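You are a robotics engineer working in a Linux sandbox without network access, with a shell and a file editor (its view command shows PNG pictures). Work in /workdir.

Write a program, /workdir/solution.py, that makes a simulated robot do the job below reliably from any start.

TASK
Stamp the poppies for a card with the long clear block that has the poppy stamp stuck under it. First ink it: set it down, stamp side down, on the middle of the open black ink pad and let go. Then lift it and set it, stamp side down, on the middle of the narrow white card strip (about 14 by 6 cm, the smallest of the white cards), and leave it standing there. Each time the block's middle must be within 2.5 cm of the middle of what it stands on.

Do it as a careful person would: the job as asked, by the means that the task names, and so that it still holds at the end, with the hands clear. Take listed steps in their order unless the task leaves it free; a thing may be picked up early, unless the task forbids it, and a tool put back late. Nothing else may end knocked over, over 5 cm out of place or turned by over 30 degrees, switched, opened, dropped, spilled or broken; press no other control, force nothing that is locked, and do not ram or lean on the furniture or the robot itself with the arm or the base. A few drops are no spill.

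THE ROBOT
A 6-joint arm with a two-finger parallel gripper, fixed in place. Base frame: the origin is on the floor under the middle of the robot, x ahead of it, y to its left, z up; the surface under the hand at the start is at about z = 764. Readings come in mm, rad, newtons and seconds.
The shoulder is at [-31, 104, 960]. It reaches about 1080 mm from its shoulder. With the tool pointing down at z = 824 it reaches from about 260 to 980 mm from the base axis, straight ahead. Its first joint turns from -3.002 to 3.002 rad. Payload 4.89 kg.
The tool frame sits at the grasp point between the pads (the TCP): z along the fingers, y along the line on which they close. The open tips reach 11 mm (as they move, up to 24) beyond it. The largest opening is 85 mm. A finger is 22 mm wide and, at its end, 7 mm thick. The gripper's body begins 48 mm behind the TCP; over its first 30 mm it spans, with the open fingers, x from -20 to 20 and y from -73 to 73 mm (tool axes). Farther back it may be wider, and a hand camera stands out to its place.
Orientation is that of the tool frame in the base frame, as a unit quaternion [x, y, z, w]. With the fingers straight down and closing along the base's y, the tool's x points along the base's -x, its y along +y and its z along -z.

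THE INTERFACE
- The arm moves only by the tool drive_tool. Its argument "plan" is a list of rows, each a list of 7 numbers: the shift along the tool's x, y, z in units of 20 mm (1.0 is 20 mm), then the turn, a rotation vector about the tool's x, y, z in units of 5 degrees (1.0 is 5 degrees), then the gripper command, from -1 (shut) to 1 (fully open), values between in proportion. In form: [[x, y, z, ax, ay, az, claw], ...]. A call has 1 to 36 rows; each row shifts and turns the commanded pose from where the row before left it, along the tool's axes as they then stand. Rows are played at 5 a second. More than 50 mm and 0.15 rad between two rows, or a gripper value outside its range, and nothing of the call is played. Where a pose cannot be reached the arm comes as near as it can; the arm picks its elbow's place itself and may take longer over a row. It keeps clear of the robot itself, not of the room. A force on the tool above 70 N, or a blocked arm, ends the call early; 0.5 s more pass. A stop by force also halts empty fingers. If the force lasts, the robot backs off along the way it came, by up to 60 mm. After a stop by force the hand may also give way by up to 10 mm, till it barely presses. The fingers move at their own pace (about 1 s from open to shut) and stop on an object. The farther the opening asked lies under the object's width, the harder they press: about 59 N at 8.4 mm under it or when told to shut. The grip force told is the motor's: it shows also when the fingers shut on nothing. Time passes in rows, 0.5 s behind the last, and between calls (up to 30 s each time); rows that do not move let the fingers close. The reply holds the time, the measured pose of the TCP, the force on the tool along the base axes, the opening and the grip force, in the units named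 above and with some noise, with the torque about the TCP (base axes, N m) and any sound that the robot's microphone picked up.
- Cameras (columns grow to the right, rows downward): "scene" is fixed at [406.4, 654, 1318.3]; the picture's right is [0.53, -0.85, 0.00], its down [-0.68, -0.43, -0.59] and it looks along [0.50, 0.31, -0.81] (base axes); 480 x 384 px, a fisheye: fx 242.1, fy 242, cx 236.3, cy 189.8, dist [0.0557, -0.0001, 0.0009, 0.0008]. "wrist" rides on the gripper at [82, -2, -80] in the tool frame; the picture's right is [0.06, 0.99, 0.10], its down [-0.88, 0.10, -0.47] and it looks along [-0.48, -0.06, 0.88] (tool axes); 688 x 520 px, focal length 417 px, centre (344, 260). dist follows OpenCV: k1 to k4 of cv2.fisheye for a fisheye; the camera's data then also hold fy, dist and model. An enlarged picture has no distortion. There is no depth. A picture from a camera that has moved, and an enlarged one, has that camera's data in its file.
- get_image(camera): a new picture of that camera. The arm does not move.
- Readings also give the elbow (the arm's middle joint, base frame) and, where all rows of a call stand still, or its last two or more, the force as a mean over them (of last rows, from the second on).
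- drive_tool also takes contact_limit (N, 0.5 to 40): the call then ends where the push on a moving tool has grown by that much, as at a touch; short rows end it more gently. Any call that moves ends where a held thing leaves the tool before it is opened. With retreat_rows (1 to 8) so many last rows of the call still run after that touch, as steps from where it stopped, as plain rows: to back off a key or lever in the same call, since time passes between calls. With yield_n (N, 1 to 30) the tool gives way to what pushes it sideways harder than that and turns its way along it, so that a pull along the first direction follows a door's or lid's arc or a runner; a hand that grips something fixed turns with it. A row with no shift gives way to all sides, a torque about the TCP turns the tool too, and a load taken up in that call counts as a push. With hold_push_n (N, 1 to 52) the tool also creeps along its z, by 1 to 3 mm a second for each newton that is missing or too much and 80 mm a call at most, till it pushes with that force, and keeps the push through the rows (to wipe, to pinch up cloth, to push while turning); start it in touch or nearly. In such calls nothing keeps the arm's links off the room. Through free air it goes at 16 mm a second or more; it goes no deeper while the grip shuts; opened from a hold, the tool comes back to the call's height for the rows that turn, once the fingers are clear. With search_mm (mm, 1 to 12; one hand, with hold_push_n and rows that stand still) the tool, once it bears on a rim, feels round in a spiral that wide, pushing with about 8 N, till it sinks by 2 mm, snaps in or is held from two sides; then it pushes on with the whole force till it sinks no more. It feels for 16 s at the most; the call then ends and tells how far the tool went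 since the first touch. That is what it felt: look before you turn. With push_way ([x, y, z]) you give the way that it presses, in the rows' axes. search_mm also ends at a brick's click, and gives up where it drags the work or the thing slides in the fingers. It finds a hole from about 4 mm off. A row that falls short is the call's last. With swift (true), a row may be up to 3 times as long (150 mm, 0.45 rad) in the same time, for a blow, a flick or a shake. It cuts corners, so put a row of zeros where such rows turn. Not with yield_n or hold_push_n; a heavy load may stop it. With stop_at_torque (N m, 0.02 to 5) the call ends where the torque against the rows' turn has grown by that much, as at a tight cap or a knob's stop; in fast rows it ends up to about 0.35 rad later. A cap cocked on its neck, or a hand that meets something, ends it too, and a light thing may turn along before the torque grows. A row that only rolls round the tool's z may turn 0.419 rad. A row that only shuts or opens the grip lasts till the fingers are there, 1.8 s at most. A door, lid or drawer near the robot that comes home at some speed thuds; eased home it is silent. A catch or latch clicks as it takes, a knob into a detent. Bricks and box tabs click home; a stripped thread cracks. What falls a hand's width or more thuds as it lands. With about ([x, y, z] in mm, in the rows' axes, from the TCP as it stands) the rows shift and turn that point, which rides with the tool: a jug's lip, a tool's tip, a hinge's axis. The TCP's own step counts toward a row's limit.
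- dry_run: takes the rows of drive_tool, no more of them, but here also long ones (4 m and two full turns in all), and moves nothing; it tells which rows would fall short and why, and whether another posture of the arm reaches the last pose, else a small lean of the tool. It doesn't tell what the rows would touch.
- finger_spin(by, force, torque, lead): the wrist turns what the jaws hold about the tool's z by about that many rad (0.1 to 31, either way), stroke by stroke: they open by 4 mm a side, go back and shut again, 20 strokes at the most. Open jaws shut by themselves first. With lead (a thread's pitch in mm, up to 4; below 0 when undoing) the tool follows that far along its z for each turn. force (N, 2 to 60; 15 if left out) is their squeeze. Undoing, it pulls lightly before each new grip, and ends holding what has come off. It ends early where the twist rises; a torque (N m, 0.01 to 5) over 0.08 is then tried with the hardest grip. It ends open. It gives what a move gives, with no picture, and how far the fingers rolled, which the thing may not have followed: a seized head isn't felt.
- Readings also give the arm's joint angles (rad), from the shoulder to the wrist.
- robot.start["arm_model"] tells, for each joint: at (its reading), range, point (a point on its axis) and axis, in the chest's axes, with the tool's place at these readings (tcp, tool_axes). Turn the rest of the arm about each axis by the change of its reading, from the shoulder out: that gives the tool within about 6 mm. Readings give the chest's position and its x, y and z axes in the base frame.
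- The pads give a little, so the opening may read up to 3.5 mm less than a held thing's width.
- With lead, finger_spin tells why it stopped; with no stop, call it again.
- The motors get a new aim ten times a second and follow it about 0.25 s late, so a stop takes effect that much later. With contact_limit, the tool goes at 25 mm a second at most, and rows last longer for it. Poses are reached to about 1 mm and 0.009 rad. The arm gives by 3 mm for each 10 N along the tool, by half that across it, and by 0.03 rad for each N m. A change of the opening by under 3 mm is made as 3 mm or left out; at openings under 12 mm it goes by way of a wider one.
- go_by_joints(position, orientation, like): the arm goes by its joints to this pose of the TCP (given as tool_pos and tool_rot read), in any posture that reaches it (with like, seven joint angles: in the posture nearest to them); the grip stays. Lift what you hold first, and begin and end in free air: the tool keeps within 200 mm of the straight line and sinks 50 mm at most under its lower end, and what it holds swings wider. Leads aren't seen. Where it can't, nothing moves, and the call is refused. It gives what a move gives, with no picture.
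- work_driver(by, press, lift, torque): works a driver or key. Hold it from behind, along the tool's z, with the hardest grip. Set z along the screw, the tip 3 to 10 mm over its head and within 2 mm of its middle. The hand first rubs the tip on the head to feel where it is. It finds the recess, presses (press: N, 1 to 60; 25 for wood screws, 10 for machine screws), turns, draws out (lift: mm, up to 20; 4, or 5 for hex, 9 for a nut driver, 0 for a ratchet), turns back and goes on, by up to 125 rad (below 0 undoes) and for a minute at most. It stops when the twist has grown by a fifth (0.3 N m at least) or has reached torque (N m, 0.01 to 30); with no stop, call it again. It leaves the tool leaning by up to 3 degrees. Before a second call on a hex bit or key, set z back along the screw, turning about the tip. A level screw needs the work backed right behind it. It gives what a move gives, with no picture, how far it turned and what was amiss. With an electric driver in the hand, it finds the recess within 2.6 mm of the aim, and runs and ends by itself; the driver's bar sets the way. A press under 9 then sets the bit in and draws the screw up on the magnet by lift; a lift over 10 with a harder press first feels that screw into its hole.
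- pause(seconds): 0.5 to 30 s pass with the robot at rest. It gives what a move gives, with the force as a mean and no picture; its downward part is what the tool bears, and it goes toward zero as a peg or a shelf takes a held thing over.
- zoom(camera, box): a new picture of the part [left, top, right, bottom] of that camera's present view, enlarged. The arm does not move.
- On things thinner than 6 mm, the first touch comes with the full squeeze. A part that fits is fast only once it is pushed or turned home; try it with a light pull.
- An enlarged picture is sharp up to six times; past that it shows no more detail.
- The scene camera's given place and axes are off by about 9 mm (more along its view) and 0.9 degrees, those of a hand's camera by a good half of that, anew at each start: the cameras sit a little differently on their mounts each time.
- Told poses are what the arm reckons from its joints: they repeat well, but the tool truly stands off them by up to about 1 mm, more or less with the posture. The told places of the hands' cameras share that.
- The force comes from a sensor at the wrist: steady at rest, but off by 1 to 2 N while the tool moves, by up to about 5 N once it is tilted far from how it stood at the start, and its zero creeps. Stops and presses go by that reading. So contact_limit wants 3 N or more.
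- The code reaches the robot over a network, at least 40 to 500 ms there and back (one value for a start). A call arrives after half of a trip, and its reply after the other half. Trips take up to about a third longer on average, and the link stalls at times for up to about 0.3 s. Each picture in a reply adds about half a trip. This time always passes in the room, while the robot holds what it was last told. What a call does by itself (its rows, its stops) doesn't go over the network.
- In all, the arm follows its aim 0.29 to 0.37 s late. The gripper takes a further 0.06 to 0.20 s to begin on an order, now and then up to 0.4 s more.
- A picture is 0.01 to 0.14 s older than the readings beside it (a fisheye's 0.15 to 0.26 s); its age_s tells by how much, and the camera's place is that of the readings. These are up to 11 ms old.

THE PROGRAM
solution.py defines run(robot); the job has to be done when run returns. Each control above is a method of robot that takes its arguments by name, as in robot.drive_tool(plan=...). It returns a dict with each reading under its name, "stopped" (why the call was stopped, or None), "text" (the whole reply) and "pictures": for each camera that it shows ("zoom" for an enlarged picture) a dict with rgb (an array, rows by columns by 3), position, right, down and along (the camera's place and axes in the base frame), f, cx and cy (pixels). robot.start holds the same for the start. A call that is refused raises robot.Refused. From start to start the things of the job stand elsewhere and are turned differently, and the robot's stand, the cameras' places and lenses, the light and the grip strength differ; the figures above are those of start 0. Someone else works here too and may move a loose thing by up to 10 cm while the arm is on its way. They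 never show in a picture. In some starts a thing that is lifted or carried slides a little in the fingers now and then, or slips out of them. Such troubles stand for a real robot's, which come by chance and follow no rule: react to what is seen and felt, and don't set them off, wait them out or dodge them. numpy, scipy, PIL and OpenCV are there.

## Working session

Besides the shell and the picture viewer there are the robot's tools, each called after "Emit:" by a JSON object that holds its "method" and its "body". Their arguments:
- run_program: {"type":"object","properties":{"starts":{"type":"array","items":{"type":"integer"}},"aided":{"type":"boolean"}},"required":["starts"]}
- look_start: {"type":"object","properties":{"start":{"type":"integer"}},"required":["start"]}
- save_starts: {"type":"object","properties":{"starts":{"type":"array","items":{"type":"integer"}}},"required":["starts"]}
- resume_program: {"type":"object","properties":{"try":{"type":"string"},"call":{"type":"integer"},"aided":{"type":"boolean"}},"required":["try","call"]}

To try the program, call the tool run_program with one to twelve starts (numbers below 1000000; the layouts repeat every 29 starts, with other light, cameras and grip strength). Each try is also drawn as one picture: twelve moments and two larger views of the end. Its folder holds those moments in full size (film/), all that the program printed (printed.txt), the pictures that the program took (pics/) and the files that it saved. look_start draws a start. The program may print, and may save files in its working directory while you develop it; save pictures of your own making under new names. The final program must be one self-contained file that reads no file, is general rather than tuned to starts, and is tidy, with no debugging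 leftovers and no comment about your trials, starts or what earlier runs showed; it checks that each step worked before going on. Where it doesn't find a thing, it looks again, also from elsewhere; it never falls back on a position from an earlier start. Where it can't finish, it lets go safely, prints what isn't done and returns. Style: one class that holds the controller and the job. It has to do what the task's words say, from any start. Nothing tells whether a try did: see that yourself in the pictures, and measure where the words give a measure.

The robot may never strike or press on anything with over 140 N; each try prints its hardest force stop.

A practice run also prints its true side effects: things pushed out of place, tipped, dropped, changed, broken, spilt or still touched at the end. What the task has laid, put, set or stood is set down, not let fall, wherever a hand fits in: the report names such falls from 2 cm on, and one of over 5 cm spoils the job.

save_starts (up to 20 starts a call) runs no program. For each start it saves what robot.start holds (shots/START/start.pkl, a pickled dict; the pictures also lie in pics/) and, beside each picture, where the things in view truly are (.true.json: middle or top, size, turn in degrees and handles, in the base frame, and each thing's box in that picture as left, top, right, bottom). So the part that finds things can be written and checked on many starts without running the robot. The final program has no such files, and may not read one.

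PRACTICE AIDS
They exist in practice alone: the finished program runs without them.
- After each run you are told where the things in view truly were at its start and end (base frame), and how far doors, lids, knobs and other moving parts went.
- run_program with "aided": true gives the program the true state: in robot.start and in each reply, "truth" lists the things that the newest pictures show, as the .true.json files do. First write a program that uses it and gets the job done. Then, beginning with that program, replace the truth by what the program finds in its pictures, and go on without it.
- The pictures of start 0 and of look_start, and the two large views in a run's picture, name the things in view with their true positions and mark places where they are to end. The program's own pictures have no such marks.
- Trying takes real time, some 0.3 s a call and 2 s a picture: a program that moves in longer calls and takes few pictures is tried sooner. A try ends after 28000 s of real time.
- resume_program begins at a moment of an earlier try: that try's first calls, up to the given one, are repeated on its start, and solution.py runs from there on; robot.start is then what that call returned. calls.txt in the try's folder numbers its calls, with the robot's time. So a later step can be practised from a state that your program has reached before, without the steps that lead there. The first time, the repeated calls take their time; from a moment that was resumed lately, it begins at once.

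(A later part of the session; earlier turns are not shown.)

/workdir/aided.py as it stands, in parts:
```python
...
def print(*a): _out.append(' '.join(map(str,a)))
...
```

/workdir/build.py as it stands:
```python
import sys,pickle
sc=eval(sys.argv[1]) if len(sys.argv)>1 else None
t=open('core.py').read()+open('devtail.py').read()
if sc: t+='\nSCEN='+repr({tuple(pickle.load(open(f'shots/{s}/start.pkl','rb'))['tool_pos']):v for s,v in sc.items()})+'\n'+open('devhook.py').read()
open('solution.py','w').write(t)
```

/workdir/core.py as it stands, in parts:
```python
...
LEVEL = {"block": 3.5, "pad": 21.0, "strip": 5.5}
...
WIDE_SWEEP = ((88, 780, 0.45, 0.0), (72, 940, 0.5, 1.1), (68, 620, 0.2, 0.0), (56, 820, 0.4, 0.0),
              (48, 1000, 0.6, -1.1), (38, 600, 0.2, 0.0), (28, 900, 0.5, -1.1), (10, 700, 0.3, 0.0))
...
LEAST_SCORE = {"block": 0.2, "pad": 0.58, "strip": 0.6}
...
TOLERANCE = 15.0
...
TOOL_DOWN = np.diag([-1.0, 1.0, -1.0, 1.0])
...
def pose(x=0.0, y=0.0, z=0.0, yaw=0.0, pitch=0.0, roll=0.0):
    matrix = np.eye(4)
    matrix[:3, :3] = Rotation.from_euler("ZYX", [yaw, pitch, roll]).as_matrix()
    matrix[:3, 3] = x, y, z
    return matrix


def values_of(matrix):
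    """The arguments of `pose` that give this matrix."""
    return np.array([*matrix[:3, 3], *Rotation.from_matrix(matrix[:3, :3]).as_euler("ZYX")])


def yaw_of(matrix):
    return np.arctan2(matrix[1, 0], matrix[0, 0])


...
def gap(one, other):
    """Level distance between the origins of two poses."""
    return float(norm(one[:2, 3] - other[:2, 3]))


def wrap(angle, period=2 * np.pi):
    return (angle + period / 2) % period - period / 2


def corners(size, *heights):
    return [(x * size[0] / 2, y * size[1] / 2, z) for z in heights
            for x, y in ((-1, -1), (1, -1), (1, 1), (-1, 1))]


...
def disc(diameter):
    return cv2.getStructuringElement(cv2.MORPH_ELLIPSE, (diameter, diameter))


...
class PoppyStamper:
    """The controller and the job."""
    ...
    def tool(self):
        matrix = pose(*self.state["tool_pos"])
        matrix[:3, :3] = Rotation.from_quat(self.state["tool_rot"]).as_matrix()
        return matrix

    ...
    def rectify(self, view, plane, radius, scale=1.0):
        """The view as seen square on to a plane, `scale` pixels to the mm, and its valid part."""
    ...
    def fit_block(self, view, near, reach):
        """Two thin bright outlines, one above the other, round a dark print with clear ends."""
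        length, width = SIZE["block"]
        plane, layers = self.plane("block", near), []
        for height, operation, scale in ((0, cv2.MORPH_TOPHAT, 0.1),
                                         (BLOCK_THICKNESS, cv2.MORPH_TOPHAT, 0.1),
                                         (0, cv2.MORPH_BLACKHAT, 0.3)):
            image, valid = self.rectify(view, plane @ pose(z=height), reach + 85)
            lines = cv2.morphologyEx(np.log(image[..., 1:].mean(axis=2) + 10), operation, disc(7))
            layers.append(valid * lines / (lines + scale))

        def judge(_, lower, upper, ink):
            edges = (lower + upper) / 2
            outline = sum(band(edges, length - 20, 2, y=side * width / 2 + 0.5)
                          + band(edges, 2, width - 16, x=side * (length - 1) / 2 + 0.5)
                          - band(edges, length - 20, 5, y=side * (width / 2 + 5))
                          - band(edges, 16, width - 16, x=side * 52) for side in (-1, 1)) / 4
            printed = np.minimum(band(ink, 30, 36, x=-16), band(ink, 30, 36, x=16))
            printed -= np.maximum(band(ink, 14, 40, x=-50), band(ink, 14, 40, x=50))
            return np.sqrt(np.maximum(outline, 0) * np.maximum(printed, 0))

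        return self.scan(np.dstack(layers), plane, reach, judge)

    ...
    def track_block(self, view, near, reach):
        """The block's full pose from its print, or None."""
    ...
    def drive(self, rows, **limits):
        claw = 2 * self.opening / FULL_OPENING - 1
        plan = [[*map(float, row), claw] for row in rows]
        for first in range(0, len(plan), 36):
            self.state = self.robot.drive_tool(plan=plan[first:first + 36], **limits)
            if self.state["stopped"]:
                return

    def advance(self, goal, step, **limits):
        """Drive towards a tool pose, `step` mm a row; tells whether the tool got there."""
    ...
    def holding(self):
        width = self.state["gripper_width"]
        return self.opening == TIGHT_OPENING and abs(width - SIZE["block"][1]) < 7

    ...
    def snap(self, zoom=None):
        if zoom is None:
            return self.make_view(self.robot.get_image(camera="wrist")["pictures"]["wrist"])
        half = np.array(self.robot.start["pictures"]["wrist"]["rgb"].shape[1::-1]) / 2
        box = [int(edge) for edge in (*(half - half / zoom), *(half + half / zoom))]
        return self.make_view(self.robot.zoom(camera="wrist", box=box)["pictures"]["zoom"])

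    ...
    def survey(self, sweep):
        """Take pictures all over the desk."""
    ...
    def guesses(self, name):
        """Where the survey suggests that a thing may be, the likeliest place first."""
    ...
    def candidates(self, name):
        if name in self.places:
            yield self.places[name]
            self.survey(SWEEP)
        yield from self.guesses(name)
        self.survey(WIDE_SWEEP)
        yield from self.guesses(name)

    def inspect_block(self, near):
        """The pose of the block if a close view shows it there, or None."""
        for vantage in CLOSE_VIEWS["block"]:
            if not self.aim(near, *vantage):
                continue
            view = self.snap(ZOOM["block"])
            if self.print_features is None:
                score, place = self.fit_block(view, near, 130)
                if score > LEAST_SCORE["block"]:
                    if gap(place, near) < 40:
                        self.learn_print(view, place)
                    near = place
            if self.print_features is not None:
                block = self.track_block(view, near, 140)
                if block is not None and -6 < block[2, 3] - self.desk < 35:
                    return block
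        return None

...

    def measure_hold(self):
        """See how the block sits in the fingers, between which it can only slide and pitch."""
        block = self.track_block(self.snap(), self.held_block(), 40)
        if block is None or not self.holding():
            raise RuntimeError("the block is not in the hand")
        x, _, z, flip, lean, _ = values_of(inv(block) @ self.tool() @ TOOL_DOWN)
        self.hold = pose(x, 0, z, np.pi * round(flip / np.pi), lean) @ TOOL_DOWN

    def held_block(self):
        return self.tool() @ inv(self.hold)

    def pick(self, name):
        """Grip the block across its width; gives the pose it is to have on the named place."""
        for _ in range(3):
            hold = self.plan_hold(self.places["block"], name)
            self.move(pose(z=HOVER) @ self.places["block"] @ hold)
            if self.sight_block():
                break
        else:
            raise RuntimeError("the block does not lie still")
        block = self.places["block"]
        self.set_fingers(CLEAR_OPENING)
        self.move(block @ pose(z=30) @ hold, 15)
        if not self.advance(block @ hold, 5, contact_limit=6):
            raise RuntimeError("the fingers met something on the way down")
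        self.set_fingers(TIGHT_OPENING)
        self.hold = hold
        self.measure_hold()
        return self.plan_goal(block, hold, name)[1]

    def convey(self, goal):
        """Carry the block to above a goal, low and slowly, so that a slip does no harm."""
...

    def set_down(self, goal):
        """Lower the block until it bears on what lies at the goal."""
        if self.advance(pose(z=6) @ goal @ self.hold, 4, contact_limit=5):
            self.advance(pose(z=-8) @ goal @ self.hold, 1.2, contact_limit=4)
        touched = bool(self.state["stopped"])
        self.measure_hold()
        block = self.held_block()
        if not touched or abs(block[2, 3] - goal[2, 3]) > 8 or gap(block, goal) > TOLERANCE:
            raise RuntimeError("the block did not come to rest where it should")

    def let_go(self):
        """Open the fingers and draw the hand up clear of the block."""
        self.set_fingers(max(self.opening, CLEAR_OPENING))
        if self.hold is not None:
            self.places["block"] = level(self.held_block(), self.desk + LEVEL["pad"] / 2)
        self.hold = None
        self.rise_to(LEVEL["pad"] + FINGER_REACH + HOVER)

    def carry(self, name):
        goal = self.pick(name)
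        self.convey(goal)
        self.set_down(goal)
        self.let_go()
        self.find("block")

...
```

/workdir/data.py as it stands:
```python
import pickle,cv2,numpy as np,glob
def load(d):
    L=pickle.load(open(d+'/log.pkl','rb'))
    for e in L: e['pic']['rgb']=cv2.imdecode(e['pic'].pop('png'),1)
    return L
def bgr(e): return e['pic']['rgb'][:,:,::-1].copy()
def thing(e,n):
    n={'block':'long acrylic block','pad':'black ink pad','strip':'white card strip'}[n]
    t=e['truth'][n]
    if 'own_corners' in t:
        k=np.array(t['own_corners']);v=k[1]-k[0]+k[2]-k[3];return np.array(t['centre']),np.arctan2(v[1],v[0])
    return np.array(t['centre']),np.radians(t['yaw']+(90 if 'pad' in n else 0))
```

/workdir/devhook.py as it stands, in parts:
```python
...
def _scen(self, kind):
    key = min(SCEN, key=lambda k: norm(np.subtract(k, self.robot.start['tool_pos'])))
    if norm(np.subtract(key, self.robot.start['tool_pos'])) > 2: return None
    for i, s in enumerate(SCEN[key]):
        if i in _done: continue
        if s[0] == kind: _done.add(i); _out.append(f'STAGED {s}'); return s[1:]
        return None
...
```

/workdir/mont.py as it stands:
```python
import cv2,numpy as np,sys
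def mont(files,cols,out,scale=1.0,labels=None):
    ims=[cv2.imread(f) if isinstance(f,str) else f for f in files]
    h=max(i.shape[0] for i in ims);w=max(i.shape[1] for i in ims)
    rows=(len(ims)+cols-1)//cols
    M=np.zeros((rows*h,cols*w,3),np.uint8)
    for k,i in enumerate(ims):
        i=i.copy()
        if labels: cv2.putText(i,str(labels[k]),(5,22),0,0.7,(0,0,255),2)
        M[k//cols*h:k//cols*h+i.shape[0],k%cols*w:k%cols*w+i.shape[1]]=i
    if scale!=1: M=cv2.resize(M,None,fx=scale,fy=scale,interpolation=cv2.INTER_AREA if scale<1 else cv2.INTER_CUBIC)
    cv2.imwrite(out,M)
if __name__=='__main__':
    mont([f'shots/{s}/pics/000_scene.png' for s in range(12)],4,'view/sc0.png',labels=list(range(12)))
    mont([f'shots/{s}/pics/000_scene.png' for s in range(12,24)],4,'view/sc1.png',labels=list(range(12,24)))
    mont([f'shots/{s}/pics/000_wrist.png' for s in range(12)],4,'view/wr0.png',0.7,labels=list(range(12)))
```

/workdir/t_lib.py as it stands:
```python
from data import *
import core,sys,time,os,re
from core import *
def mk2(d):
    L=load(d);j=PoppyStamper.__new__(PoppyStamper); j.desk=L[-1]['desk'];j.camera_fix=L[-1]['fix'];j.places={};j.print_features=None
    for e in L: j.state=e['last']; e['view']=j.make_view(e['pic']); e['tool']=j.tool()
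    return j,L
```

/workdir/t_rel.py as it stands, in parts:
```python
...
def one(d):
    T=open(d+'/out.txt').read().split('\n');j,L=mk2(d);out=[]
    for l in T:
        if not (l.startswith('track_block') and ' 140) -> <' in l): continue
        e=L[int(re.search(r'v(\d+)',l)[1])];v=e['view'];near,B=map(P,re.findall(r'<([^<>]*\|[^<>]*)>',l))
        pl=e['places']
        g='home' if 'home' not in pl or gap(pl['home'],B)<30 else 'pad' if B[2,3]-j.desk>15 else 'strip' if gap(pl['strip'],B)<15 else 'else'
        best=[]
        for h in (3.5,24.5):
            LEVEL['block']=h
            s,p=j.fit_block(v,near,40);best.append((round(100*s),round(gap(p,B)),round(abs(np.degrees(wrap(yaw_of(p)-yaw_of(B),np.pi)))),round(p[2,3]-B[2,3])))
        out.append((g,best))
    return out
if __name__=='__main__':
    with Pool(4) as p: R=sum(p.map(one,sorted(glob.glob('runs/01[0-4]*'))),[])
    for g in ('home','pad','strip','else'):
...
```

View /workdir/view/m1.png

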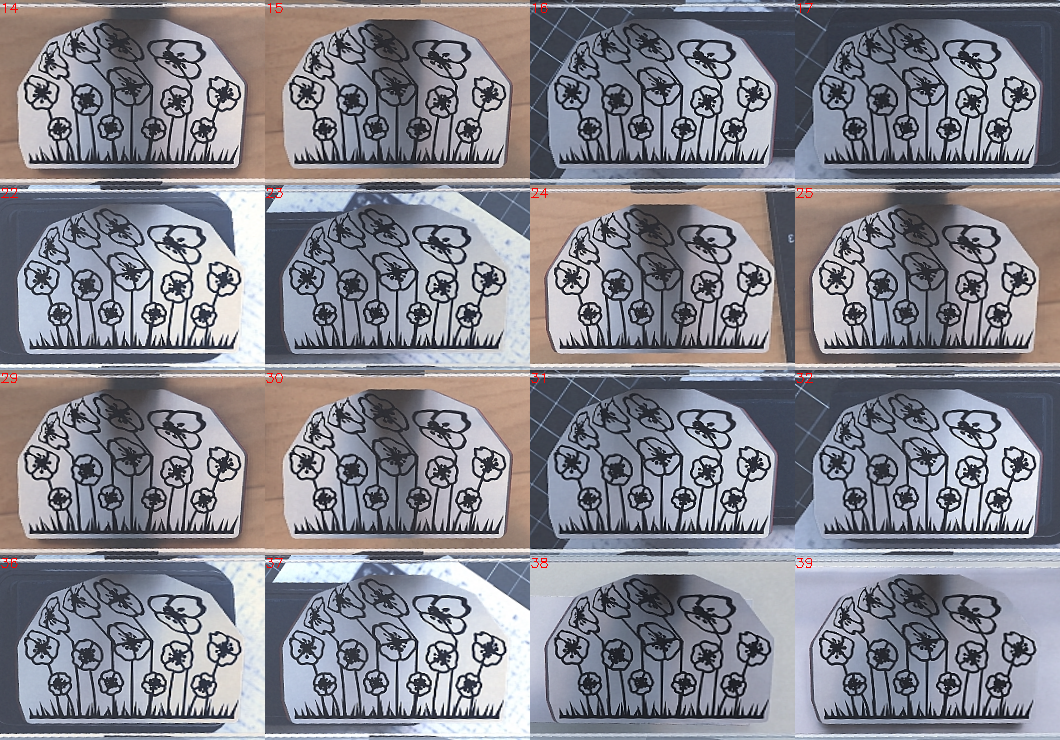

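```bash
cd /workdir && cat > t_when.py <<'E'
from t_lib import *
from multiprocessing import Pool
cv2.setNumThreads(1)
def P(s):
    a=[float(x) for x in s.replace('|',' ').split()];return pose(*a[:3],*np.radians(a[3:]))
def one(d):
    T=open(d+'/out.txt').read().split('\n');j,L=mk2(d);out=[];ref=None
    for l in T:
        if not (l.startswith('track_block') and ' 40) ' in l): continue
        k=int(re.search(r'v(\d+)',l)[1]);near=P(re.findall(r'<([^<>]*\|[^<>]*)>',l)[-1])
        g=np.log(j.rectify(L[k]['view'],near,44,2)[0].mean(2)+5)
        g=cv2.morphologyEx(g,cv2.MORPH_BLACKHAT,disc(9));g=cv2.GaussianBlur(g/(g+.3),(0,0),1.2)
        if ref is None:
            ref=g;m=np.zeros(g.shape,np.uint8);cv2.ellipse(m,(88,125),(68,80),0,180,360,1,-1);continue
        try:
            c,W=cv2.findTransformECC(ref,g,np.eye(3,dtype=np.float32),cv2.MOTION_HOMOGRAPHY,(3,40,1e-4),m,1)
        except cv2.error: c=0
        out.append(f'{k}:{round(100*c)}')
    return d[5:].replace('_start',' ')+' | '+' '.join(out[:14])
if __name__=='__main__':
    with Pool(4) as p: print('\n'.join(p.map(one,sorted(glob.glob('runs/00[89]*')+glob.glob('runs/01[0-4]*')))))
E
python t_when.py
```

```text
008 0 | 14:100 15:99 16:99 20:99 21:99 22:99 23:99
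008 16 | 14:100 15:99 16:99 20:99 21:99 22:99 23:99
008 5 | 20:100 21:100 22:100 26:99 27:99 28:99 29:99
009 10 | 15:100 16:99 17:99 21:99 22:99 23:100 24:100
009 11 | 18:100 19:99 20:99 24:99 25:99 26:99 27:99
009 12 | 15:100 16:100 17:99 21:99 22:99 23:99 24:99
009 13 | 15:100 19:99 20:99 21:99 22:99 26:99 27:99 28:99 29:99
009 14 | 15:100 16:99 17:99 21:99 22:99 23:99 24:99
009 15 | 15:100 16:99 17:99 21:99 22:99 23:99 24:100
009 17 | 15:100 16:100 17:100 21:99 22:99 23:99 24:99
009 18 | 15:100 16:99 17:99 21:99 22:99 23:99 24:99
009 19 | 18:100 19:100 22:99 23:99 24:100 25:99 29:100 30:100 31:99 32:99 36:99 37:99 38:99 39:99
009 20 | 19:100 20:99 21:99 25:99 26:99 27:99 28:99
009 7 | 42:100 43:100 46:97 47:97 48:98 49:98 54:100 55:100 56:100 57:99 61:99 62:99 63:100 64:100
009 9 | 15:100 16:99 17:99 21:99 22:99 23:100 24:100
010 10 | 18:100 19:99 20:99 25:99 26:99 27:100 28:100 32:100 36:100 37:100 38:99 39:99 43:99 44:99
010 12 | 19:100 23:100 24:99 25:100 26:99 31:99 32:99 33:99 34:99 38:100 39:100 40:100 41:100 45:99
010 14 | 15:100 18:99 19:99 20:100 21:100 25:100 26:100 27:99 28:99 33:99 34:99 35:99 36:100 40:100
010 17 | 15:100 16:99 19:99 20:99 21:100 22:100 26:100 27:100 28:99 29:99 34:99 35:99 36:100 37:100
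010 19 | 15:100 16:99 17:99 22:99 23:99 24:99 25:99 29:100 30:100 31:99 32:99 36:99 37:99 38:99
010 7 | 15:100 16:99 17:99 22:99 23:99 24:99 25:99
010 9 | 16:100 17:99 18:99 23:99 24:99 25:100 26:100 30:100 31:100 32:99 33:99 39:99 40:99 41:100
011 14 | 15:100 19:99 20:99 21:99 22:99 27:99 28:99 29:99 30:99
011 15 | 15:100 16:99 17:99 22:99 23:99 24:99 25:99 31:99 32:100 33:99 34:99 40:99 41:99 42:99
011 18 | 15:100 20:100 24:100 25:100 26:99 27:99 32:99 33:99 34:99 35:99 41:99 42:99 43:99 44:99
011 20 | 15:100 16:99 17:99 22:99 23:99 24:99 25:99
012 15 | 15:100 16:99 17:99 22:99 23:99 24:100 25:100 30:100 31:100 32:99 33:99 38:99 39:99 40:99
012 17 | 15:100 16:100 21:99 22:99 23:99 24:100 28:100 29:100 30:99 31:99 36:99 37:99 38:99 39:99
012 20 | 15:100 16:99 17:99 21:99 22:99 25:99 26:99 27:99 28:99 33:100 34:100 35:99 36:100 41:100
012 9 | 15:100 16:99 17:99 18:99 19:100 20:100 25:100 26:100 27:99 28:99 34:99 35:99 36:100 37:100
013 1015 | 15:100 16:99 17:99 22:99 23:99 24:99 25:99
013 1016 | 15:100 16:99 17:99 22:99 23:99 24:100 25:100
013 1018 | 15:100 16:100 17:100 22:100 23:100 24:100 25:100
013 1019 | 15:100 16:99 17:99 22:99 23:99 24:99 25:99
013 1023 | 18:100 19:100 20:98 21:99 26:98 27:98 28:99 29:99
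013 1031 | 15:100 16:100 17:100 22:100 23:100 27:99 28:99 31:100 32:100 36:100 37:100 38:100 39:100 44:100
013 1036 | 15:100 16:99 17:99 22:99 23:99 24:99 25:100 29:100 30:100 31:99 32:99 36:99 37:99 38:99
013 1037 | 15:100 16:100 17:100 22:99 23:99 24:99 25:99
013 1038 | 15:100 16:99 17:99 22:99 23:99 24:100 25:100
013 1039 | 15:100 16:99 17:99 22:99 23:99 24:99 25:99
013 1040 | 15:100 16:99 17:99 22:99 23:99 24:99 25:99
013 1042 | 15:100 16:99 17:99 22:99 23:99 24:99 25:99
014 17 | 15:100 16:100 19:99 20:42 21:42 22:41 23:60 24:45 25:45 26:45 27:45 28:45 29:46
014 2 | 15:100 16:100 19:100 20:100 21:99 22:100 26:99 27:99 28:99 29:99 34:99 35:100 36:99 37:99
014 28 | 15:100 19:99 20:99 21:99 22:99 27:99 28:99 29:99 30:99
014 6 | 18:100 22:100 23:99 24:99 25:99 30:99 31:99 32:99 33:99
```

```bash
cd /workdir && python - <<'E'
import glob,re,numpy as np
from core import *
def P(s):
    a=[float(x) for x in s.replace('|',' ').split()];return pose(*a[:3],*np.radians(a[3:]))
R=[]
for d in sorted(glob.glob('runs/00[89]*')+glob.glob('runs/01[0-4]*')):
    T=open(d+'/out.txt').read().split('\n')
    for a,b in zip(T,T[1:]):
        if a.startswith('track_block') and b.startswith('measure_hold() -> None'):
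            A=P(re.findall(r'<([^<>]*\|[^<>]*)>',a)[-1]);B=P(re.findall(r'<([^<>]*\|[^<>]*)>',b)[-1]);v=values_of(inv(A)@B)
            R.append((abs(v[1]),abs(v[3]),abs(v[5])))
R=np.array(R);print(len(R));print(np.sort(R,axis=0)[-8:].round(3))
E
python - <<'E'
s=open('/workdir/core.py').read()
def rep(old,new):
    global s
    assert s.count(old)==1,old
    s=s.replace(old,new)
rep('''        plane, layers = self.plane("block", near), []
''','''        plane, layers = self.plane("block", near), []
        if gap(near, self.places["pad"]) < TOLERANCE:
            plane = plane @ pose(z=LEVEL["pad"])
''')
rep('''        self.survey(WIDE_SWEEP)
        yield from self.guesses(name)
''','''        self.survey(WIDE_SWEEP)
        yield from self.guesses(name)
        if name == "block" and name in self.places:  # the print may no longer look the same
            self.print_features = None
            yield self.places[name]
''')
rep(s[s.index('    def measure_hold('):s.index('    def held_block(')],'''    def measure_hold(self):
        """See how the block sits in the fingers, between which it can only slide and pitch.

        A print that is not recognised is forgotten, to be learnt anew on the desk.
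        """
        view = self.snap()
        if not self.holding():
            raise RuntimeError("the block is not in the hand")
        if self.print_features is None:
            return
        block = self.track_block(view, self.held_block(), 40)
        if block is None or abs(block[:3, 2] @ self.tool()[:3, 1]) > 0.2:
            self.print_features = None
            raise RuntimeError("the print of the held block is not recognised")
        x, _, z, flip, lean, _ = values_of(inv(block) @ self.tool() @ TOOL_DOWN)
        self.hold = pose(x, 0, z, np.pi * round(flip / np.pi), lean) @ TOOL_DOWN

''')
rep(s[s.index('    def set_down('):s.index('        self.measure_hold()\n        block = self.held_block()')],'''    def lower(self, goal):
        """Lower the block onto a goal; tells whether it came to bear on something."""
        if self.advance(pose(z=6) @ goal @ self.hold, 4, contact_limit=5):
            self.advance(pose(z=-8) @ goal @ self.hold, 1.2, contact_limit=4)
        return bool(self.state["stopped"])

    def set_down(self, goal):
        touched = self.lower(goal)
''')
rep('''            self.convey(goal)
            self.set_down(goal)
        self.let_go()''','''            self.convey(goal)
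            if not self.lower(goal):
                raise RuntimeError("the block did not reach the desk")
        self.let_go()''')
open('/workdir/core.py','w').write(s)
E
cat >> devhook.py <<'E'
def _smudge(self):
    p, m = self.print_features; self.print_features = np.random.default_rng(0).permutation(p), m
_carry2, _lower = PoppyStamper.carry, PoppyStamper.lower
def carry(self, name):
    if _scen(self, 'smudge_before_' + name) is not None: _smudge(self)
    _carry2(self, name)
def lower(self, goal):
    for n in ('pad', 'strip'):
        if gap(goal, self.places[n]) < 5 and _scen(self, 'smudge_over_' + n) is not None: _smudge(self)
    return _lower(self, goal)
PoppyStamper.carry, PoppyStamper.lower = carry, lower
E
awk 'length>100' core.py
python build.py "{17:[('drop','pad',0,27,0)], 11:[('smudge_before_pad',)], 13:[('smudge_before_strip',)], 26:[('smudge_over_strip',)], 5:[('smudge_before_strip',)], 20:[('smudge_over_pad',)]}"
```

```text
608
[[0.982 0.009 0.016]
 [0.99  0.009 0.016]
 [0.998 0.009 0.021]
 [0.999 0.009 0.023]
 [0.999 0.009 0.023]
 [1.063 0.009 0.024]
 [1.081 0.01  0.026]
 [1.217 0.01  0.473]]
```

```bash
cd /workdir && python - <<'E'
s=open('/workdir/core.py').read()
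def rep(old,new):
    global s
    assert s.count(old)==1,old
    s=s.replace(old,new)
rep(s[s.index('    def measure_hold('):s.index('        x, _, z, flip, lean, _ = values_of')],'''    def check_grip(self):
        if not self.holding():
            raise RuntimeError("the block is not in the hand")

    def measure_hold(self):
        """See how the block sits in the fingers, between which it can only slide and pitch.

        A print that is not recognised is forgotten, to be learnt anew on the desk.
        """
        self.check_grip()
        if self.print_features is None:
            return
        block = self.track_block(self.snap(), self.held_block(), 40)
        if block is None or abs(block[:3, 2] @ self.tool()[:3, 1]) > 0.2:
            self.drive(np.zeros((2, 6)))
            self.check_grip()
            self.print_features = None
            raise RuntimeError("the print of the held block is not recognised")
''')
open('/workdir/core.py','w').write(s)
E
python build.py "{17:[('drop','pad',0,27,0)], 11:[('smudge_before_pad',)], 13:[('smudge_before_strip',)], 26:[('smudge_over_strip',)], 5:[('smudge_before_strip',)], 20:[('smudge_over_pad',)]}"
```

```text
(no output)
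```

Emit:
{"method": "run_program", "body": {"starts": [17,11,13,26,5,20]}}

```text
start 17: the program ran to its end; ended at 268 s after 107 calls; force stops 0; side effects: none; picture: runs/015_start17/film.png
truly, at the start (base frame, mm): long acrylic block middle [732.0, 255.0, 768.0], turned -44.0 degrees; black ink pad middle [523.0, 480.0, 769.0], turned -145.0 degrees; white card strip middle [560.0, 632.0, 762.0], its own corners [[494.0, 669.0, 762.0], [581.0, 559.0, 762.0], [626.0, 595.0, 762.0], [539.0, 704.0, 762.0]], 100% lying open; grid paper middle [546.0, 623.0, 760.0], its own corners [[301.0, 701.0, 760.0], [575.0, 368.0, 760.0], [791.0, 545.0, 760.0], [517.0, 879.0, 760.0]], 100% lying open; folded white card base middle [545.0, 654.0, 761.0], its own corners [[461.0, 675.0, 761.0], [549.0, 567.0, 761.0], [549.0, 567.0, 760.0], [461.0, 675.0, 760.0]], 52% lying open; dragonfly cling stamp middle [458.0, 746.0, 763.0], turned -40.0 degrees
truly, at the end (base frame, mm): long acrylic block middle [561.0, 631.0, 773.0], turned -52.0 degrees; black ink pad middle [528.0, 483.0, 769.0], turned -146.0 degrees; white card strip middle [560.0, 632.0, 761.0], its own corners [[495.0, 669.0, 762.0], [581.0, 559.0, 761.0], [626.0, 595.0, 762.0], [539.0, 704.0, 763.0]], 100% lying open; grid paper middle [546.0, 623.0, 760.0], its own corners [[301.0, 701.0, 760.0], [575.0, 368.0, 760.0], [791.0, 545.0, 760.0], [517.0, 879.0, 760.0]], 100% lying open; poppy field cling stamp middle [560.0, 630.0, 763.0], turned 128.0 degrees; folded white card base middle [545.0, 654.0, 761.0], its own corners [[461.0, 675.0, 761.0], [549.0, 567.0, 761.0], [549.0, 567.0, 760.0], [461.0, 675.0, 760.0]], 52% lying open; black cutting mat middle [597.0, 659.0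, 758.0], turned -51.0 degrees; dragonfly cling stamp middle [458.0, 746.0, 763.0], turned -40.0 degrees; poppy stamp case lid middle [466.0, 819.0, 774.0], turned to -0.0 degrees (shut 0.0, open 184.0)
truly, parts that move: poppy stamp case lid turns from 0 (shut) to 184 (open) degrees: -0 at the start, -0 to -0 on the way, -0 at the end; stamp cleaner spray trigger turns from 0 (shut) to 20 (open) degrees: -0 at the start, -0 to -0 on the way, -0 at the end
Setback: staged drop
Done: the stamp was inked and stands on the middle of the strip.

start 11: the program ran to its end; ended at 352 s after 147 calls; force stops 0; side effects: none; picture: runs/015_start11/film.png
truly, at the start (base frame, mm): long acrylic block middle [750.0, 267.0, 764.0], turned -45.0 degrees; black ink pad middle [780.0, 542.0, 765.0], turned -18.0 degrees; white card strip middle [578.0, 645.0, 757.0], its own corners [[512.0, 682.0, 758.0], [599.0, 572.0, 758.0], [644.0, 607.0, 758.0], [557.0, 717.0, 758.0]], 100% lying open; grid paper middle [564.0, 636.0, 756.0], its own corners [[319.0, 714.0, 756.0], [593.0, 381.0, 756.0], [809.0, 558.0, 756.0], [535.0, 892.0, 756.0]], 100% lying open; folded white card base middle [563.0, 667.0, 756.0], its own corners [[479.0, 688.0, 757.0], [567.0, 580.0, 757.0], [567.0, 580.0, 756.0], [479.0, 688.0, 756.0]], 52% lying open; dragonfly cling stamp middle [476.0, 759.0, 759.0], turned -40.0 degrees
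truly, at the end (base frame, mm): long acrylic block middle [576.0, 643.0, 769.0], turned -52.0 degrees; black ink pad middle [780.0, 543.0, 765.0], turned -19.0 degrees; white card strip middle [578.0, 645.0, 757.0], its own corners [[512.0, 682.0, 758.0], [599.0, 572.0, 757.0], [644.0, 608.0, 758.0], [557.0, 717.0, 758.0]], 100% lying open; grid paper middle [564.0, 636.0, 756.0], its own corners [[319.0, 714.0, 756.0], [593.0, 381.0, 756.0], [809.0, 558.0, 756.0], [535.0, 892.0, 756.0]], 100% lying open; poppy field cling stamp middle [576.0, 642.0, 759.0], turned 128.0 degrees; folded white card base middle [563.0, 667.0, 756.0], its own corners [[479.0, 688.0, 757.0], [567.0, 580.0, 757.0], [567.0, 580.0, 756.0], [479.0, 688.0, 756.0]], 52% lying open; black cutting mat middle [615.0, 672.0, 754.0], turned -51.0 degrees; dragonfly cling stamp middle [476.0, 759.0, 759.0], turned -40.0 degrees
truly, parts that move: poppy stamp case lid turns from 0 (shut) to 184 (open) degrees: -0 at the start, -0 to -0 on the way, -0 at the end; plate of the stamping platform turns from 0 (shut) to 108 (open) degrees: -0.2 at the start, -0.2 to -0.2 on the way, -0.2 at the end; stamp cleaner spray trigger turns from 0 (shut) to 20 (open) degrees: -0 at the start, -0 to -0 on the way, -0 at the end
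Setback: the block has been moved
Done: the stamp was inked and stands on the middle of the strip.

start 13: the program ran to its end; ended at 284 s after 121 calls; force stops 0; side effects: long block lies mostly off the cloth; picture: runs/015_start13/film.png
truly, at the start (base frame, mm): long acrylic block middle [743.0, 327.0, 770.0], turned -45.0 degrees; black ink pad middle [536.0, 593.0, 771.0], turned -156.0 degrees; white card strip middle [577.0, 706.0, 763.0], its own corners [[512.0, 745.0, 764.0], [596.0, 634.0, 764.0], [642.0, 668.0, 764.0], [557.0, 779.0, 764.0]], 100% lying open; stamp cleaner spray trigger middle [903.0, 52.0, 939.0], turned to -0.0 degrees (shut 0.0, open 20.0); stamp scrub pad middle [862.0, 178.0, 766.0], turned -61.0 degrees; stamp cleaner spray middle [934.0, 57.0, 871.0], turned 9.0 degrees; poppy field cling stamp middle [743.0, 325.0, 760.0], turned 135.0 degrees
truly, at the end (base frame, mm): long acrylic block middle [537.0, 593.0, 791.0], turned -66.0 degrees; black ink pad middle [536.0, 593.0, 771.0], turned -156.0 degrees; white card strip middle [577.0, 706.0, 763.0], its own corners [[512.0, 744.0, 764.0], [596.0, 633.0, 764.0], [642.0, 668.0, 764.0], [557.0, 779.0, 764.0]], 100% lying open; poppy field cling stamp middle [533.0, 592.0, 782.0], turned 114.0 degrees; grid paper middle [562.0, 698.0, 762.0], its own corners [[319.0, 780.0, 762.0], [588.0, 442.0, 762.0], [806.0, 616.0, 762.0], [537.0, 954.0, 762.0]], 100% lying open
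truly, parts that move: stamp cleaner spray trigger turns from 0 (shut) to 20 (open) degrees: -0 at the start, -0 to -0 on the way, -0 at the end; poppy stamp case lid turns from 0 (shut) to 184 (open) degrees: -0 at the start, -0 to -0 on the way, -0 at the end
Setback: the block has been moved
Giving up: the block was not found
Not done: standing the stamp on the strip.

start 26: the program ran to its end; ended at 284 s after 122 calls; force stops 0; side effects: none; picture: runs/015_start26/film.png
truly, at the start (base frame, mm): long acrylic block middle [684.0, 348.0, 772.0], turned -43.0 degrees; black ink pad middle [565.0, 500.0, 773.0], turned 102.0 degrees; white card strip middle [503.0, 721.0, 765.0], its own corners [[436.0, 756.0, 766.0], [525.0, 649.0, 765.0], [569.0, 685.0, 766.0], [480.0, 793.0, 766.0]], 100% lying open
truly, at the end (base frame, mm): long acrylic block middle [505.0, 718.0, 776.0], turned -50.0 degrees; black ink pad middle [564.0, 500.0, 773.0], turned 103.0 degrees; white card strip middle [503.0, 720.0, 765.0], its own corners [[436.0, 756.0, 766.0], [525.0, 648.0, 765.0], [569.0, 685.0, 766.0], [480.0, 792.0, 766.0]], 100% lying open; grid paper middle [489.0, 711.0, 763.0], its own corners [[242.0, 783.0, 763.0], [524.0, 457.0, 763.0], [736.0, 639.0, 763.0], [453.0, 966.0, 763.0]], 100% lying open; poppy field cling stamp middle [504.0, 717.0, 766.0], turned 130.0 degrees; folded white card base middle [487.0, 742.0, 764.0], its own corners [[402.0, 761.0, 765.0], [493.0, 655.0, 765.0], [493.0, 655.0, 764.0], [402.0, 761.0, 764.0]], 52% lying open; black cutting mat middle [539.0, 749.0, 762.0], turned -49.0 degrees; dragonfly cling stamp middle [397.0, 832.0, 767.0], turned -38.0 degrees
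truly, parts that move: poppy stamp case lid turns from 0 (shut) to 184 (open) degrees: -0 at the start, -0 to -0 on the way, -0 at the end
Setback: the print of the held block is not recognised
Done: the stamp was inked and stands on the middle of the strip.

start 5: the program ran to its end; ended at 394 s after 160 calls; force stops 0; side effects: none; picture: runs/015_start5/film.png
truly, at the start (base frame, mm): long acrylic block middle [601.0, 344.0, 776.0], turned -35.0 degrees; black ink pad middle [369.0, 490.0, 776.0], turned 46.0 degrees; white card strip middle [372.0, 690.0, 769.0], its own corners [[302.0, 716.0, 769.0], [404.0, 621.0, 769.0], [443.0, 663.0, 769.0], [340.0, 758.0, 770.0]], 100% lying open; poppy field cling stamp middle [602.0, 342.0, 766.0], turned 145.0 degrees; stamp cleaner spray trigger middle [806.0, 101.0, 944.0], turned to -0.0 degrees (shut 0.0, open 20.0); stamp scrub pad middle [739.0, 216.0, 771.0], turned -57.0 degrees; black ink pad lid middle [702.0, 512.0, 770.0], turned -34.0 degrees; sponge middle [810.0, 371.0, 780.0]; stamp cleaner spray middle [836.0, 111.0, 876.0], turned 19.0 degrees
truly, at the end (base frame, mm): long acrylic block middle [375.0, 688.0, 780.0], turned -43.0 degrees; black ink pad middle [368.0, 490.0, 776.0], turned 47.0 degrees; white card strip middle [372.0, 690.0, 769.0], its own corners [[302.0, 716.0, 769.0], [404.0, 621.0, 769.0], [443.0, 663.0, 769.0], [341.0, 758.0, 770.0]], 100% lying open; grid paper middle [360.0, 679.0, 767.0], its own corners [[106.0, 718.0, 767.0], [429.0, 431.0, 767.0], [614.0, 640.0, 767.0], [291.0, 927.0, 767.0]], 100% lying open; poppy field cling stamp middle [375.0, 687.0, 770.0], turned 137.0 degrees; folded white card base middle [354.0, 709.0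, 768.0], its own corners [[267.0, 717.0, 769.0], [372.0, 624.0, 769.0], [372.0, 624.0, 767.0], [267.0, 717.0, 767.0]], 52% lying open; black cutting mat middle [404.0, 723.0, 765.0], turned -42.0 degrees; dragonfly cling stamp middle [254.0, 786.0, 771.0], turned -31.0 degrees; poppy stamp case lid middle [250.0, 860.0, 781.0], turned to -0.0 degrees (shut 0.0, open 184.0)
truly, parts that move: stamp cleaner spray trigger turns from 0 (shut) to 20 (open) degrees: -0 at the start, -0 to -0 on the way, -0 at the end; poppy stamp case lid turns from 0 (shut) to 184 (open) degrees: -0 at the start, -0 to -0 on the way, -0 at the end; heat tool switch slides from 0 (shut) to 9 (open) mm: 0 at the start, 0 to 0 on the way, 0 at the end
Setback: stopped in row 5: the held thing left the tool; the commanded pose is now the measured one
Setback: the block has been moved
Done: the stamp was inked and stands on the middle of the strip.

start 20: the program ran to its end; ended at 277 s after 111 calls; force stops 0; side effects: none; picture: runs/015_start20/film.png
truly, at the start (base frame, mm): long acrylic block middle [660.0, 419.0, 776.0], turned -36.0 degrees; black ink pad middle [469.0, 580.0, 777.0], turned 10.0 degrees; white card strip middle [436.0, 767.0, 770.0], its own corners [[366.0, 795.0, 770.0], [467.0, 699.0, 770.0], [507.0, 740.0, 770.0], [405.0, 836.0, 771.0]], 100% lying open; poppy field cling stamp middle [660.0, 417.0, 767.0], turned 144.0 degrees; grid paper middle [423.0, 757.0, 768.0], its own corners [[170.0, 799.0, 768.0], [489.0, 508.0, 768.0], [677.0, 714.0, 768.0], [358.0, 1006.0, 768.0]], 100% lying open
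truly, at the end (base frame, mm): long acrylic block middle [435.0, 767.0, 781.0], turned -44.0 degrees; black ink pad middle [471.0, 581.0, 777.0], turned 9.0 degrees; white card strip middle [436.0, 767.0, 769.0], its own corners [[366.0, 795.0, 770.0], [467.0, 699.0, 770.0], [506.0, 740.0, 770.0], [405.0, 836.0, 771.0]], 100% lying open; grid paper middle [423.0, 757.0, 768.0], its own corners [[170.0, 799.0, 768.0], [489.0, 508.0, 768.0], [677.0, 714.0, 768.0], [358.0, 1006.0, 768.0]], 100% lying open; poppy field cling stamp middle [435.0, 766.0, 771.0], turned 136.0 degrees; folded white card base middle [418.0, 787.0, 769.0], its own corners [[332.0, 796.0, 770.0], [435.0, 702.0, 770.0], [434.0, 702.0, 768.0], [332.0, 796.0, 768.0]], 52% lying open; black cutting mat middle [469.0, 800.0, 766.0], turned -42.0 degrees; dragonfly cling stamp middle [319.0, 866.0, 772.0], turned -31.0 degrees
truly, parts that move: stamp cleaner spray trigger turns from 0 (shut) to 20 (open) degrees: -0 at the start, -0 to -0 on the way, -0 at the end; poppy stamp case lid turns from 0 (shut) to 184 (open) degrees: -0 at the start, -0 to -0 on the way, -0 at the end
Setback: stopped in row 6: the held thing left the tool; the commanded pose is now the measured one
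Setback: the print of the held block is not recognised
Done: the stamp was inked and stands on the middle of the strip.
```

```bash
cd /workdir && tail -22 runs/015_start13/out.txt | grep -v '^advance' | cut -c1-170; python brief.py 015 | sed 's/ [PB]:[0-9,]*//g'; python - <<'E'
from data import *
from mont import mont
L=load('runs/015_start13')
mont([bgr(e) for e in L[-3:]],3,'view/m1.png',0.8,['a','b','c'])
E
```

```text
view 50 attempt/recover/find/inspect_block/snap
track_block(v50 <297.8 818.0 762.6 | 127.0 0.0 0.0> 140) -> None [0.4s]
view 51 attempt/recover/find/inspect_block/snap
track_block(v51 <746.6 639.9 762.6 | 129.0 0.0 0.0> 140) -> None [0.4s]
view 52 attempt/recover/find/inspect_block/snap
track_block(v52 <746.6 639.9 762.6 | 129.0 0.0 0.0> 140) -> None [0.4s]
view 53 attempt/recover/find/inspect_block/snap
track_block(v53 <746.6 639.9 762.6 | 129.0 0.0 0.0> 140) -> None [0.4s]
view 54 attempt/recover/find/inspect_block/snap
fit_block(v54 <536.6 592.5 784.0 | 114.8 0.6 0.0> 130) -> (0.20 <537.5 592.9 783.6 | 114.5 0.0 0.0>) [1.2s]
view 55 attempt/recover/find/inspect_block/snap
fit_block(v55 <536.6 592.5 784.0 | 114.8 0.6 0.0> 130) -> (0.18 <537.5 592.9 783.6 | 114.0 0.0 0.0>) [1.2s]
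view 56 attempt/recover/find/inspect_block/snap
fit_block(v56 <536.6 592.5 784.0 | 114.8 0.6 0.0> 130) -> (0.15 <526.5 588.0 783.6 | 114.0 0.0 0.0>) [1.2s]
find(block) RAISED LookupError('the block was not found')
set_fingers(73.00) -> None at <400.9 532.6 1135.9 | 26.1 -3.3 -3.2> F[1.1, -0.5, 0.5] w73.2 g0.1 t283.6  [0.0s]
015 11 desk 752.9 s:92,92 p:70,73 b:32 p:74 ('smudge_before_pad',) T- T- T- T- T- T- T- T- T- T- T- T- T- T- T- T- T- T- T- T- T- T- b:34 p:70 h:20p10,20p10,19p10,20p10 ON-pad=2.1 CH0 s:92 h:19,19,19,19 ON-strip=3.3 CH0
015 13 desk 759.1 s:91,86 p:89,87 b:31 p:89 h:18,19,23,23 ON-pad=0.8 CH0 s:91 ('smudge_before_strip',) T- T- T- T- T- T- T- T- T- T- T- T- T- T- T- T- T- T- T- b:20,18,15 !find(blo
015 17 desk 757.4 s:92,93 p:87,85 b:31 p:88 h:19 ('drop','pad',0,27,0) h:19,19,27,27,27,27 p:90 h:19,19,19,18 ON-pad=6.6 CH0 s:93 h:20,20,20,19 ON-strip=2.1 CH0
015 20 desk 765.5 s:84,77 p:93,93 b:26 p:92 h:18 p:92 h:20,19,19 ('smudge_over_pad',) T- !measure_ h:19,19 b:26 p:92 h:18,19,23,23 ON-pad=0.9 CH0 s:81 h:18,19,24,24 ON-strip=1.2 CH0
015 26 desk 760.5 s:84,82 p:91,81 b:29 p:89 h:19,19,19,19 ON-pad=1.0 CH0 s:83 h:19,19,19 ('smudge_over_strip',) T- !measure_ h:19,19 b:30 p:90 h:19,19,19,19 ON-pad=2.7 CH0 s:81 h:19,19,19,19 ON-strip=3.7 CH0
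015 5 desk 763.7 s:90,89 p:86,82 b:34 p:86 h:19 p:86 h:19,19,19,19 ON-pad=1.6 CH60 s:90 ('smudge_before_strip',) T- T- T- T- T- T- T- T- T- T- T- T- T- T- T- T- T- T- T- T- T- T- b:24 s:89 h:19,19,19,18 ON-strip=3.5 CH0
```

View /workdir/view/m1.png

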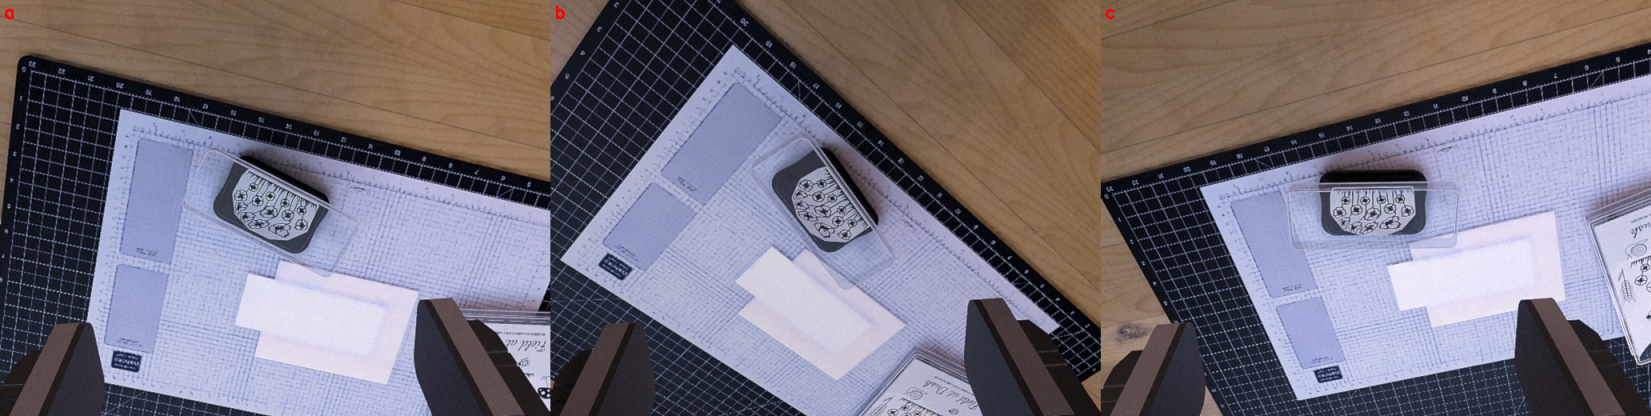

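```bash
cd /workdir && python - <<'E'
s=open('/workdir/core.py').read()
def rep(old,new):
    global s
    assert s.count(old)==1,old
    s=s.replace(old,new)
rep('''                if score > LEAST_SCORE["block"]:
''','''                as_left = "block" in self.places and coincide(place, self.places["block"])
                if score > LEAST_SCORE["block"] * (0.6 if as_left else 1):
''')
rep('''def corners(size''','''def coincide(one, other):
    """Whether two poses put a rectangle in the same place."""
    return gap(one, other) < 6 and abs(wrap(yaw_of(one) - yaw_of(other), np.pi)) < 0.07


def corners(size''')
open('/workdir/core.py','w').write(s)
E
python build.py "{13:[('smudge_before_strip',)], 22:[('drop','pad',60,0,0)], 25:[('drop','pad',20,34,25)]}"
```

```text
(no output)
```

Emit:
{"method": "run_program", "body": {"starts": [13,22,25]}}

```text
start 13: the program ran to its end; ended at 313 s after 140 calls; force stops 0; side effects: none; picture: runs/016_start13/film.png
truly, at the start (base frame, mm): long acrylic block middle [743.0, 327.0, 770.0], turned -45.0 degrees; black ink pad middle [536.0, 593.0, 771.0], turned -156.0 degrees; white card strip middle [577.0, 706.0, 763.0], its own corners [[512.0, 745.0, 764.0], [596.0, 634.0, 764.0], [642.0, 668.0, 764.0], [557.0, 779.0, 764.0]], 100% lying open; stamp cleaner spray trigger middle [903.0, 52.0, 939.0], turned to -0.0 degrees (shut 0.0, open 20.0); stamp scrub pad middle [862.0, 178.0, 766.0], turned -61.0 degrees; stamp cleaner spray middle [934.0, 57.0, 871.0], turned 9.0 degrees; poppy field cling stamp middle [743.0, 325.0, 760.0], turned 135.0 degrees
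truly, at the end (base frame, mm): long acrylic block middle [577.0, 707.0, 775.0], turned -53.0 degrees; black ink pad middle [535.0, 592.0, 771.0], turned -156.0 degrees; white card strip middle [577.0, 706.0, 763.0], its own corners [[512.0, 745.0, 764.0], [596.0, 633.0, 763.0], [642.0, 668.0, 764.0], [557.0, 779.0, 764.0]], 100% lying open; grid paper middle [562.0, 698.0, 762.0], its own corners [[319.0, 780.0, 762.0], [588.0, 442.0, 762.0], [806.0, 616.0, 762.0], [537.0, 954.0, 762.0]], 100% lying open; poppy field cling stamp middle [577.0, 706.0, 765.0], turned 127.0 degrees; folded white card base middle [561.0, 728.0, 762.0], its own corners [[478.0, 751.0, 763.0], [565.0, 642.0, 763.0], [565.0, 642.0, 762.0], [478.0, 751.0, 762.0]], 52% lying open; black cutting mat middle [614.0, 733.0, 760.0], turned -52.0 degrees; dragonfly cling stamp middle [476.0, 822.0, 765.0], turned -41.0 degrees
truly, parts that move: stamp cleaner spray trigger turns from 0 (shut) to 20 (open) degrees: -0 at the start, -0 to -0 on the way, -0 at the end; poppy stamp case lid turns from 0 (shut) to 184 (open) degrees: -0 at the start, -0 to -0 on the way, -0 at the end
Setback: the block has been moved
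Done: the stamp was inked and stands on the middle of the strip.

start 22: the program ran to its end; ended at 299 s after 107 calls; force stops 0; side effects: none; picture: runs/016_start22/film.png
truly, at the start (base frame, mm): long acrylic block middle [704.0, 458.0, 771.0], turned -35.0 degrees; black ink pad middle [531.0, 607.0, 771.0], turned -169.0 degrees; white card strip middle [472.0, 802.0, 764.0], its own corners [[401.0, 827.0, 765.0], [505.0, 734.0, 764.0], [543.0, 776.0, 765.0], [439.0, 870.0, 765.0]], 100% lying open
truly, at the end (base frame, mm): long acrylic block middle [472.0, 804.0, 775.0], turned 138.0 degrees; black ink pad middle [532.0, 608.0, 771.0], turned -169.0 degrees; white card strip middle [472.0, 802.0, 764.0], its own corners [[401.0, 828.0, 765.0], [505.0, 735.0, 764.0], [543.0, 777.0, 764.0], [439.0, 870.0, 765.0]], 100% lying open; grid paper middle [460.0, 791.0, 762.0], its own corners [[205.0, 827.0, 762.0], [531.0, 544.0, 762.0], [714.0, 754.0, 762.0], [388.0, 1038.0, 762.0]], 100% lying open; poppy field cling stamp middle [472.0, 805.0, 766.0], turned -42.0 degrees; folded white card base middle [453.0, 821.0, 763.0], its own corners [[367.0, 828.0, 764.0], [472.0, 736.0, 764.0], [472.0, 736.0, 763.0], [367.0, 828.0, 763.0]], 52% lying open; black cutting mat middle [504.0, 835.0, 761.0], turned -41.0 degrees; dragonfly cling stamp middle [352.0, 897.0, 766.0], turned -30.0 degrees; poppy stamp case lid middle [348.0, 971.0, 776.0], turned to -0.0 degrees (shut 0.0, open 184.0)
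truly, parts that move: stamp cleaner spray trigger turns from 0 (shut) to 20 (open) degrees: -0 at the start, -0 to -0 on the way, -0 at the end; poppy stamp case lid turns from 0 (shut) to 184 (open) degrees: -0 at the start, -0 to -0 on the way, -0 at the end
Setback: staged drop
Done: the stamp was inked and stands on the middle of the strip.

start 25: the program ran to its end; ended at 209 s after 83 calls; force stops 0; side effects: none; picture: runs/016_start25/film.png
truly, at the start (base frame, mm): long acrylic block middle [649.0, 323.0, 772.0], turned -34.0 degrees; black ink pad middle [445.0, 462.0, 772.0], turned 33.0 degrees; white card strip middle [411.0, 662.0, 765.0], its own corners [[340.0, 687.0, 766.0], [445.0, 595.0, 765.0], [482.0, 638.0, 765.0], [378.0, 730.0, 766.0]], 100% lying open; grid paper middle [399.0, 651.0, 763.0], its own corners [[144.0, 684.0, 763.0], [474.0, 405.0, 763.0], [654.0, 619.0, 763.0], [324.0, 897.0, 763.0]], 100% lying open; folded white card base middle [392.0, 681.0, 764.0], its own corners [[306.0, 687.0, 765.0], [412.0, 597.0, 765.0], [412.0, 597.0, 764.0], [305.0, 687.0, 764.0]], 52% lying open; black cutting mat middle [442.0, 696.0, 761.0], turned -40.0 degrees
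truly, at the end (base frame, mm): long acrylic block middle [410.0, 663.0, 776.0], turned -42.0 degrees; black ink pad middle [444.0, 461.0, 772.0], turned 34.0 degrees; white card strip middle [411.0, 662.0, 765.0], its own corners [[340.0, 687.0, 765.0], [445.0, 595.0, 765.0], [482.0, 638.0, 765.0], [378.0, 730.0, 766.0]], 100% lying open; grid paper middle [399.0, 651.0, 763.0], its own corners [[144.0, 684.0, 763.0], [474.0, 405.0, 763.0], [654.0, 619.0, 763.0], [324.0, 897.0, 763.0]], 100% lying open; poppy field cling stamp middle [409.0, 662.0, 766.0], turned 138.0 degrees; folded white card base middle [392.0, 681.0, 764.0], its own corners [[306.0, 687.0, 765.0], [412.0, 597.0, 765.0], [412.0, 597.0, 764.0], [305.0, 687.0, 764.0]], 52% lying open; black cutting mat middle [442.0, 696.0, 761.0], turned -40.0 degrees; dragonfly cling stamp middle [290.0, 756.0, 767.0], turned -29.0 degrees; poppy stamp case lid middle [284.0, 830.0, 777.0], turned to -0.0 degrees (shut 0.0, open 184.0)
truly, parts that move: poppy stamp case lid turns from 0 (shut) to 184 (open) degrees: -0 at the start, -0 to -0 on the way, -0 at the end
Setback: stopped in row 5: the held thing left the tool; the commanded pose is now the measured one
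Done: the stamp was inked and stands on the middle of the strip.
```

```bash
cd /workdir && cp core.py solution.py && python - <<'E'
import ast,re,collections
s=open('solution.py').read();t=ast.parse(s)
c=collections.Counter(re.findall(r'[A-Za-z_]\w*',s))
names=[n.name for n in ast.walk(t) if isinstance(n,(ast.FunctionDef,ast.ClassDef))]
names+=[x.id for n in ast.walk(t) if isinstance(n,ast.Assign) for tt in n.targets for x in ast.walk(tt) if isinstance(x,ast.Name)]
names+=[(a.asname or a.name) for n in ast.walk(t) if isinstance(n,(ast.Import,ast.ImportFrom)) for a in n.names]
print('unused:',[n for n in set(names) if c[n]<2]); print('classes:',[n.name for n in t.body if isinstance(n,ast.ClassDef)])
print([l for l in s.split('\n') if len(l)>100 or re.search(r'open\(|pickle|dbg|truth|imwrite',l)])
E
python -c "print([ (n,n%29) for n in (20012,31064,42056,53077,64099,75120,86141,97162,108183,119204,130225,141247)])"
```

```text
unused: ['__init__']
classes: ['PoppyStamper']
[]
[(20012, 2), (31064, 5), (42056, 6), (53077, 7), (64099, 9), (75120, 10), (86141, 11), (97162, 12), (108183, 13), (119204, 14), (130225, 15), (141247, 17)]
```

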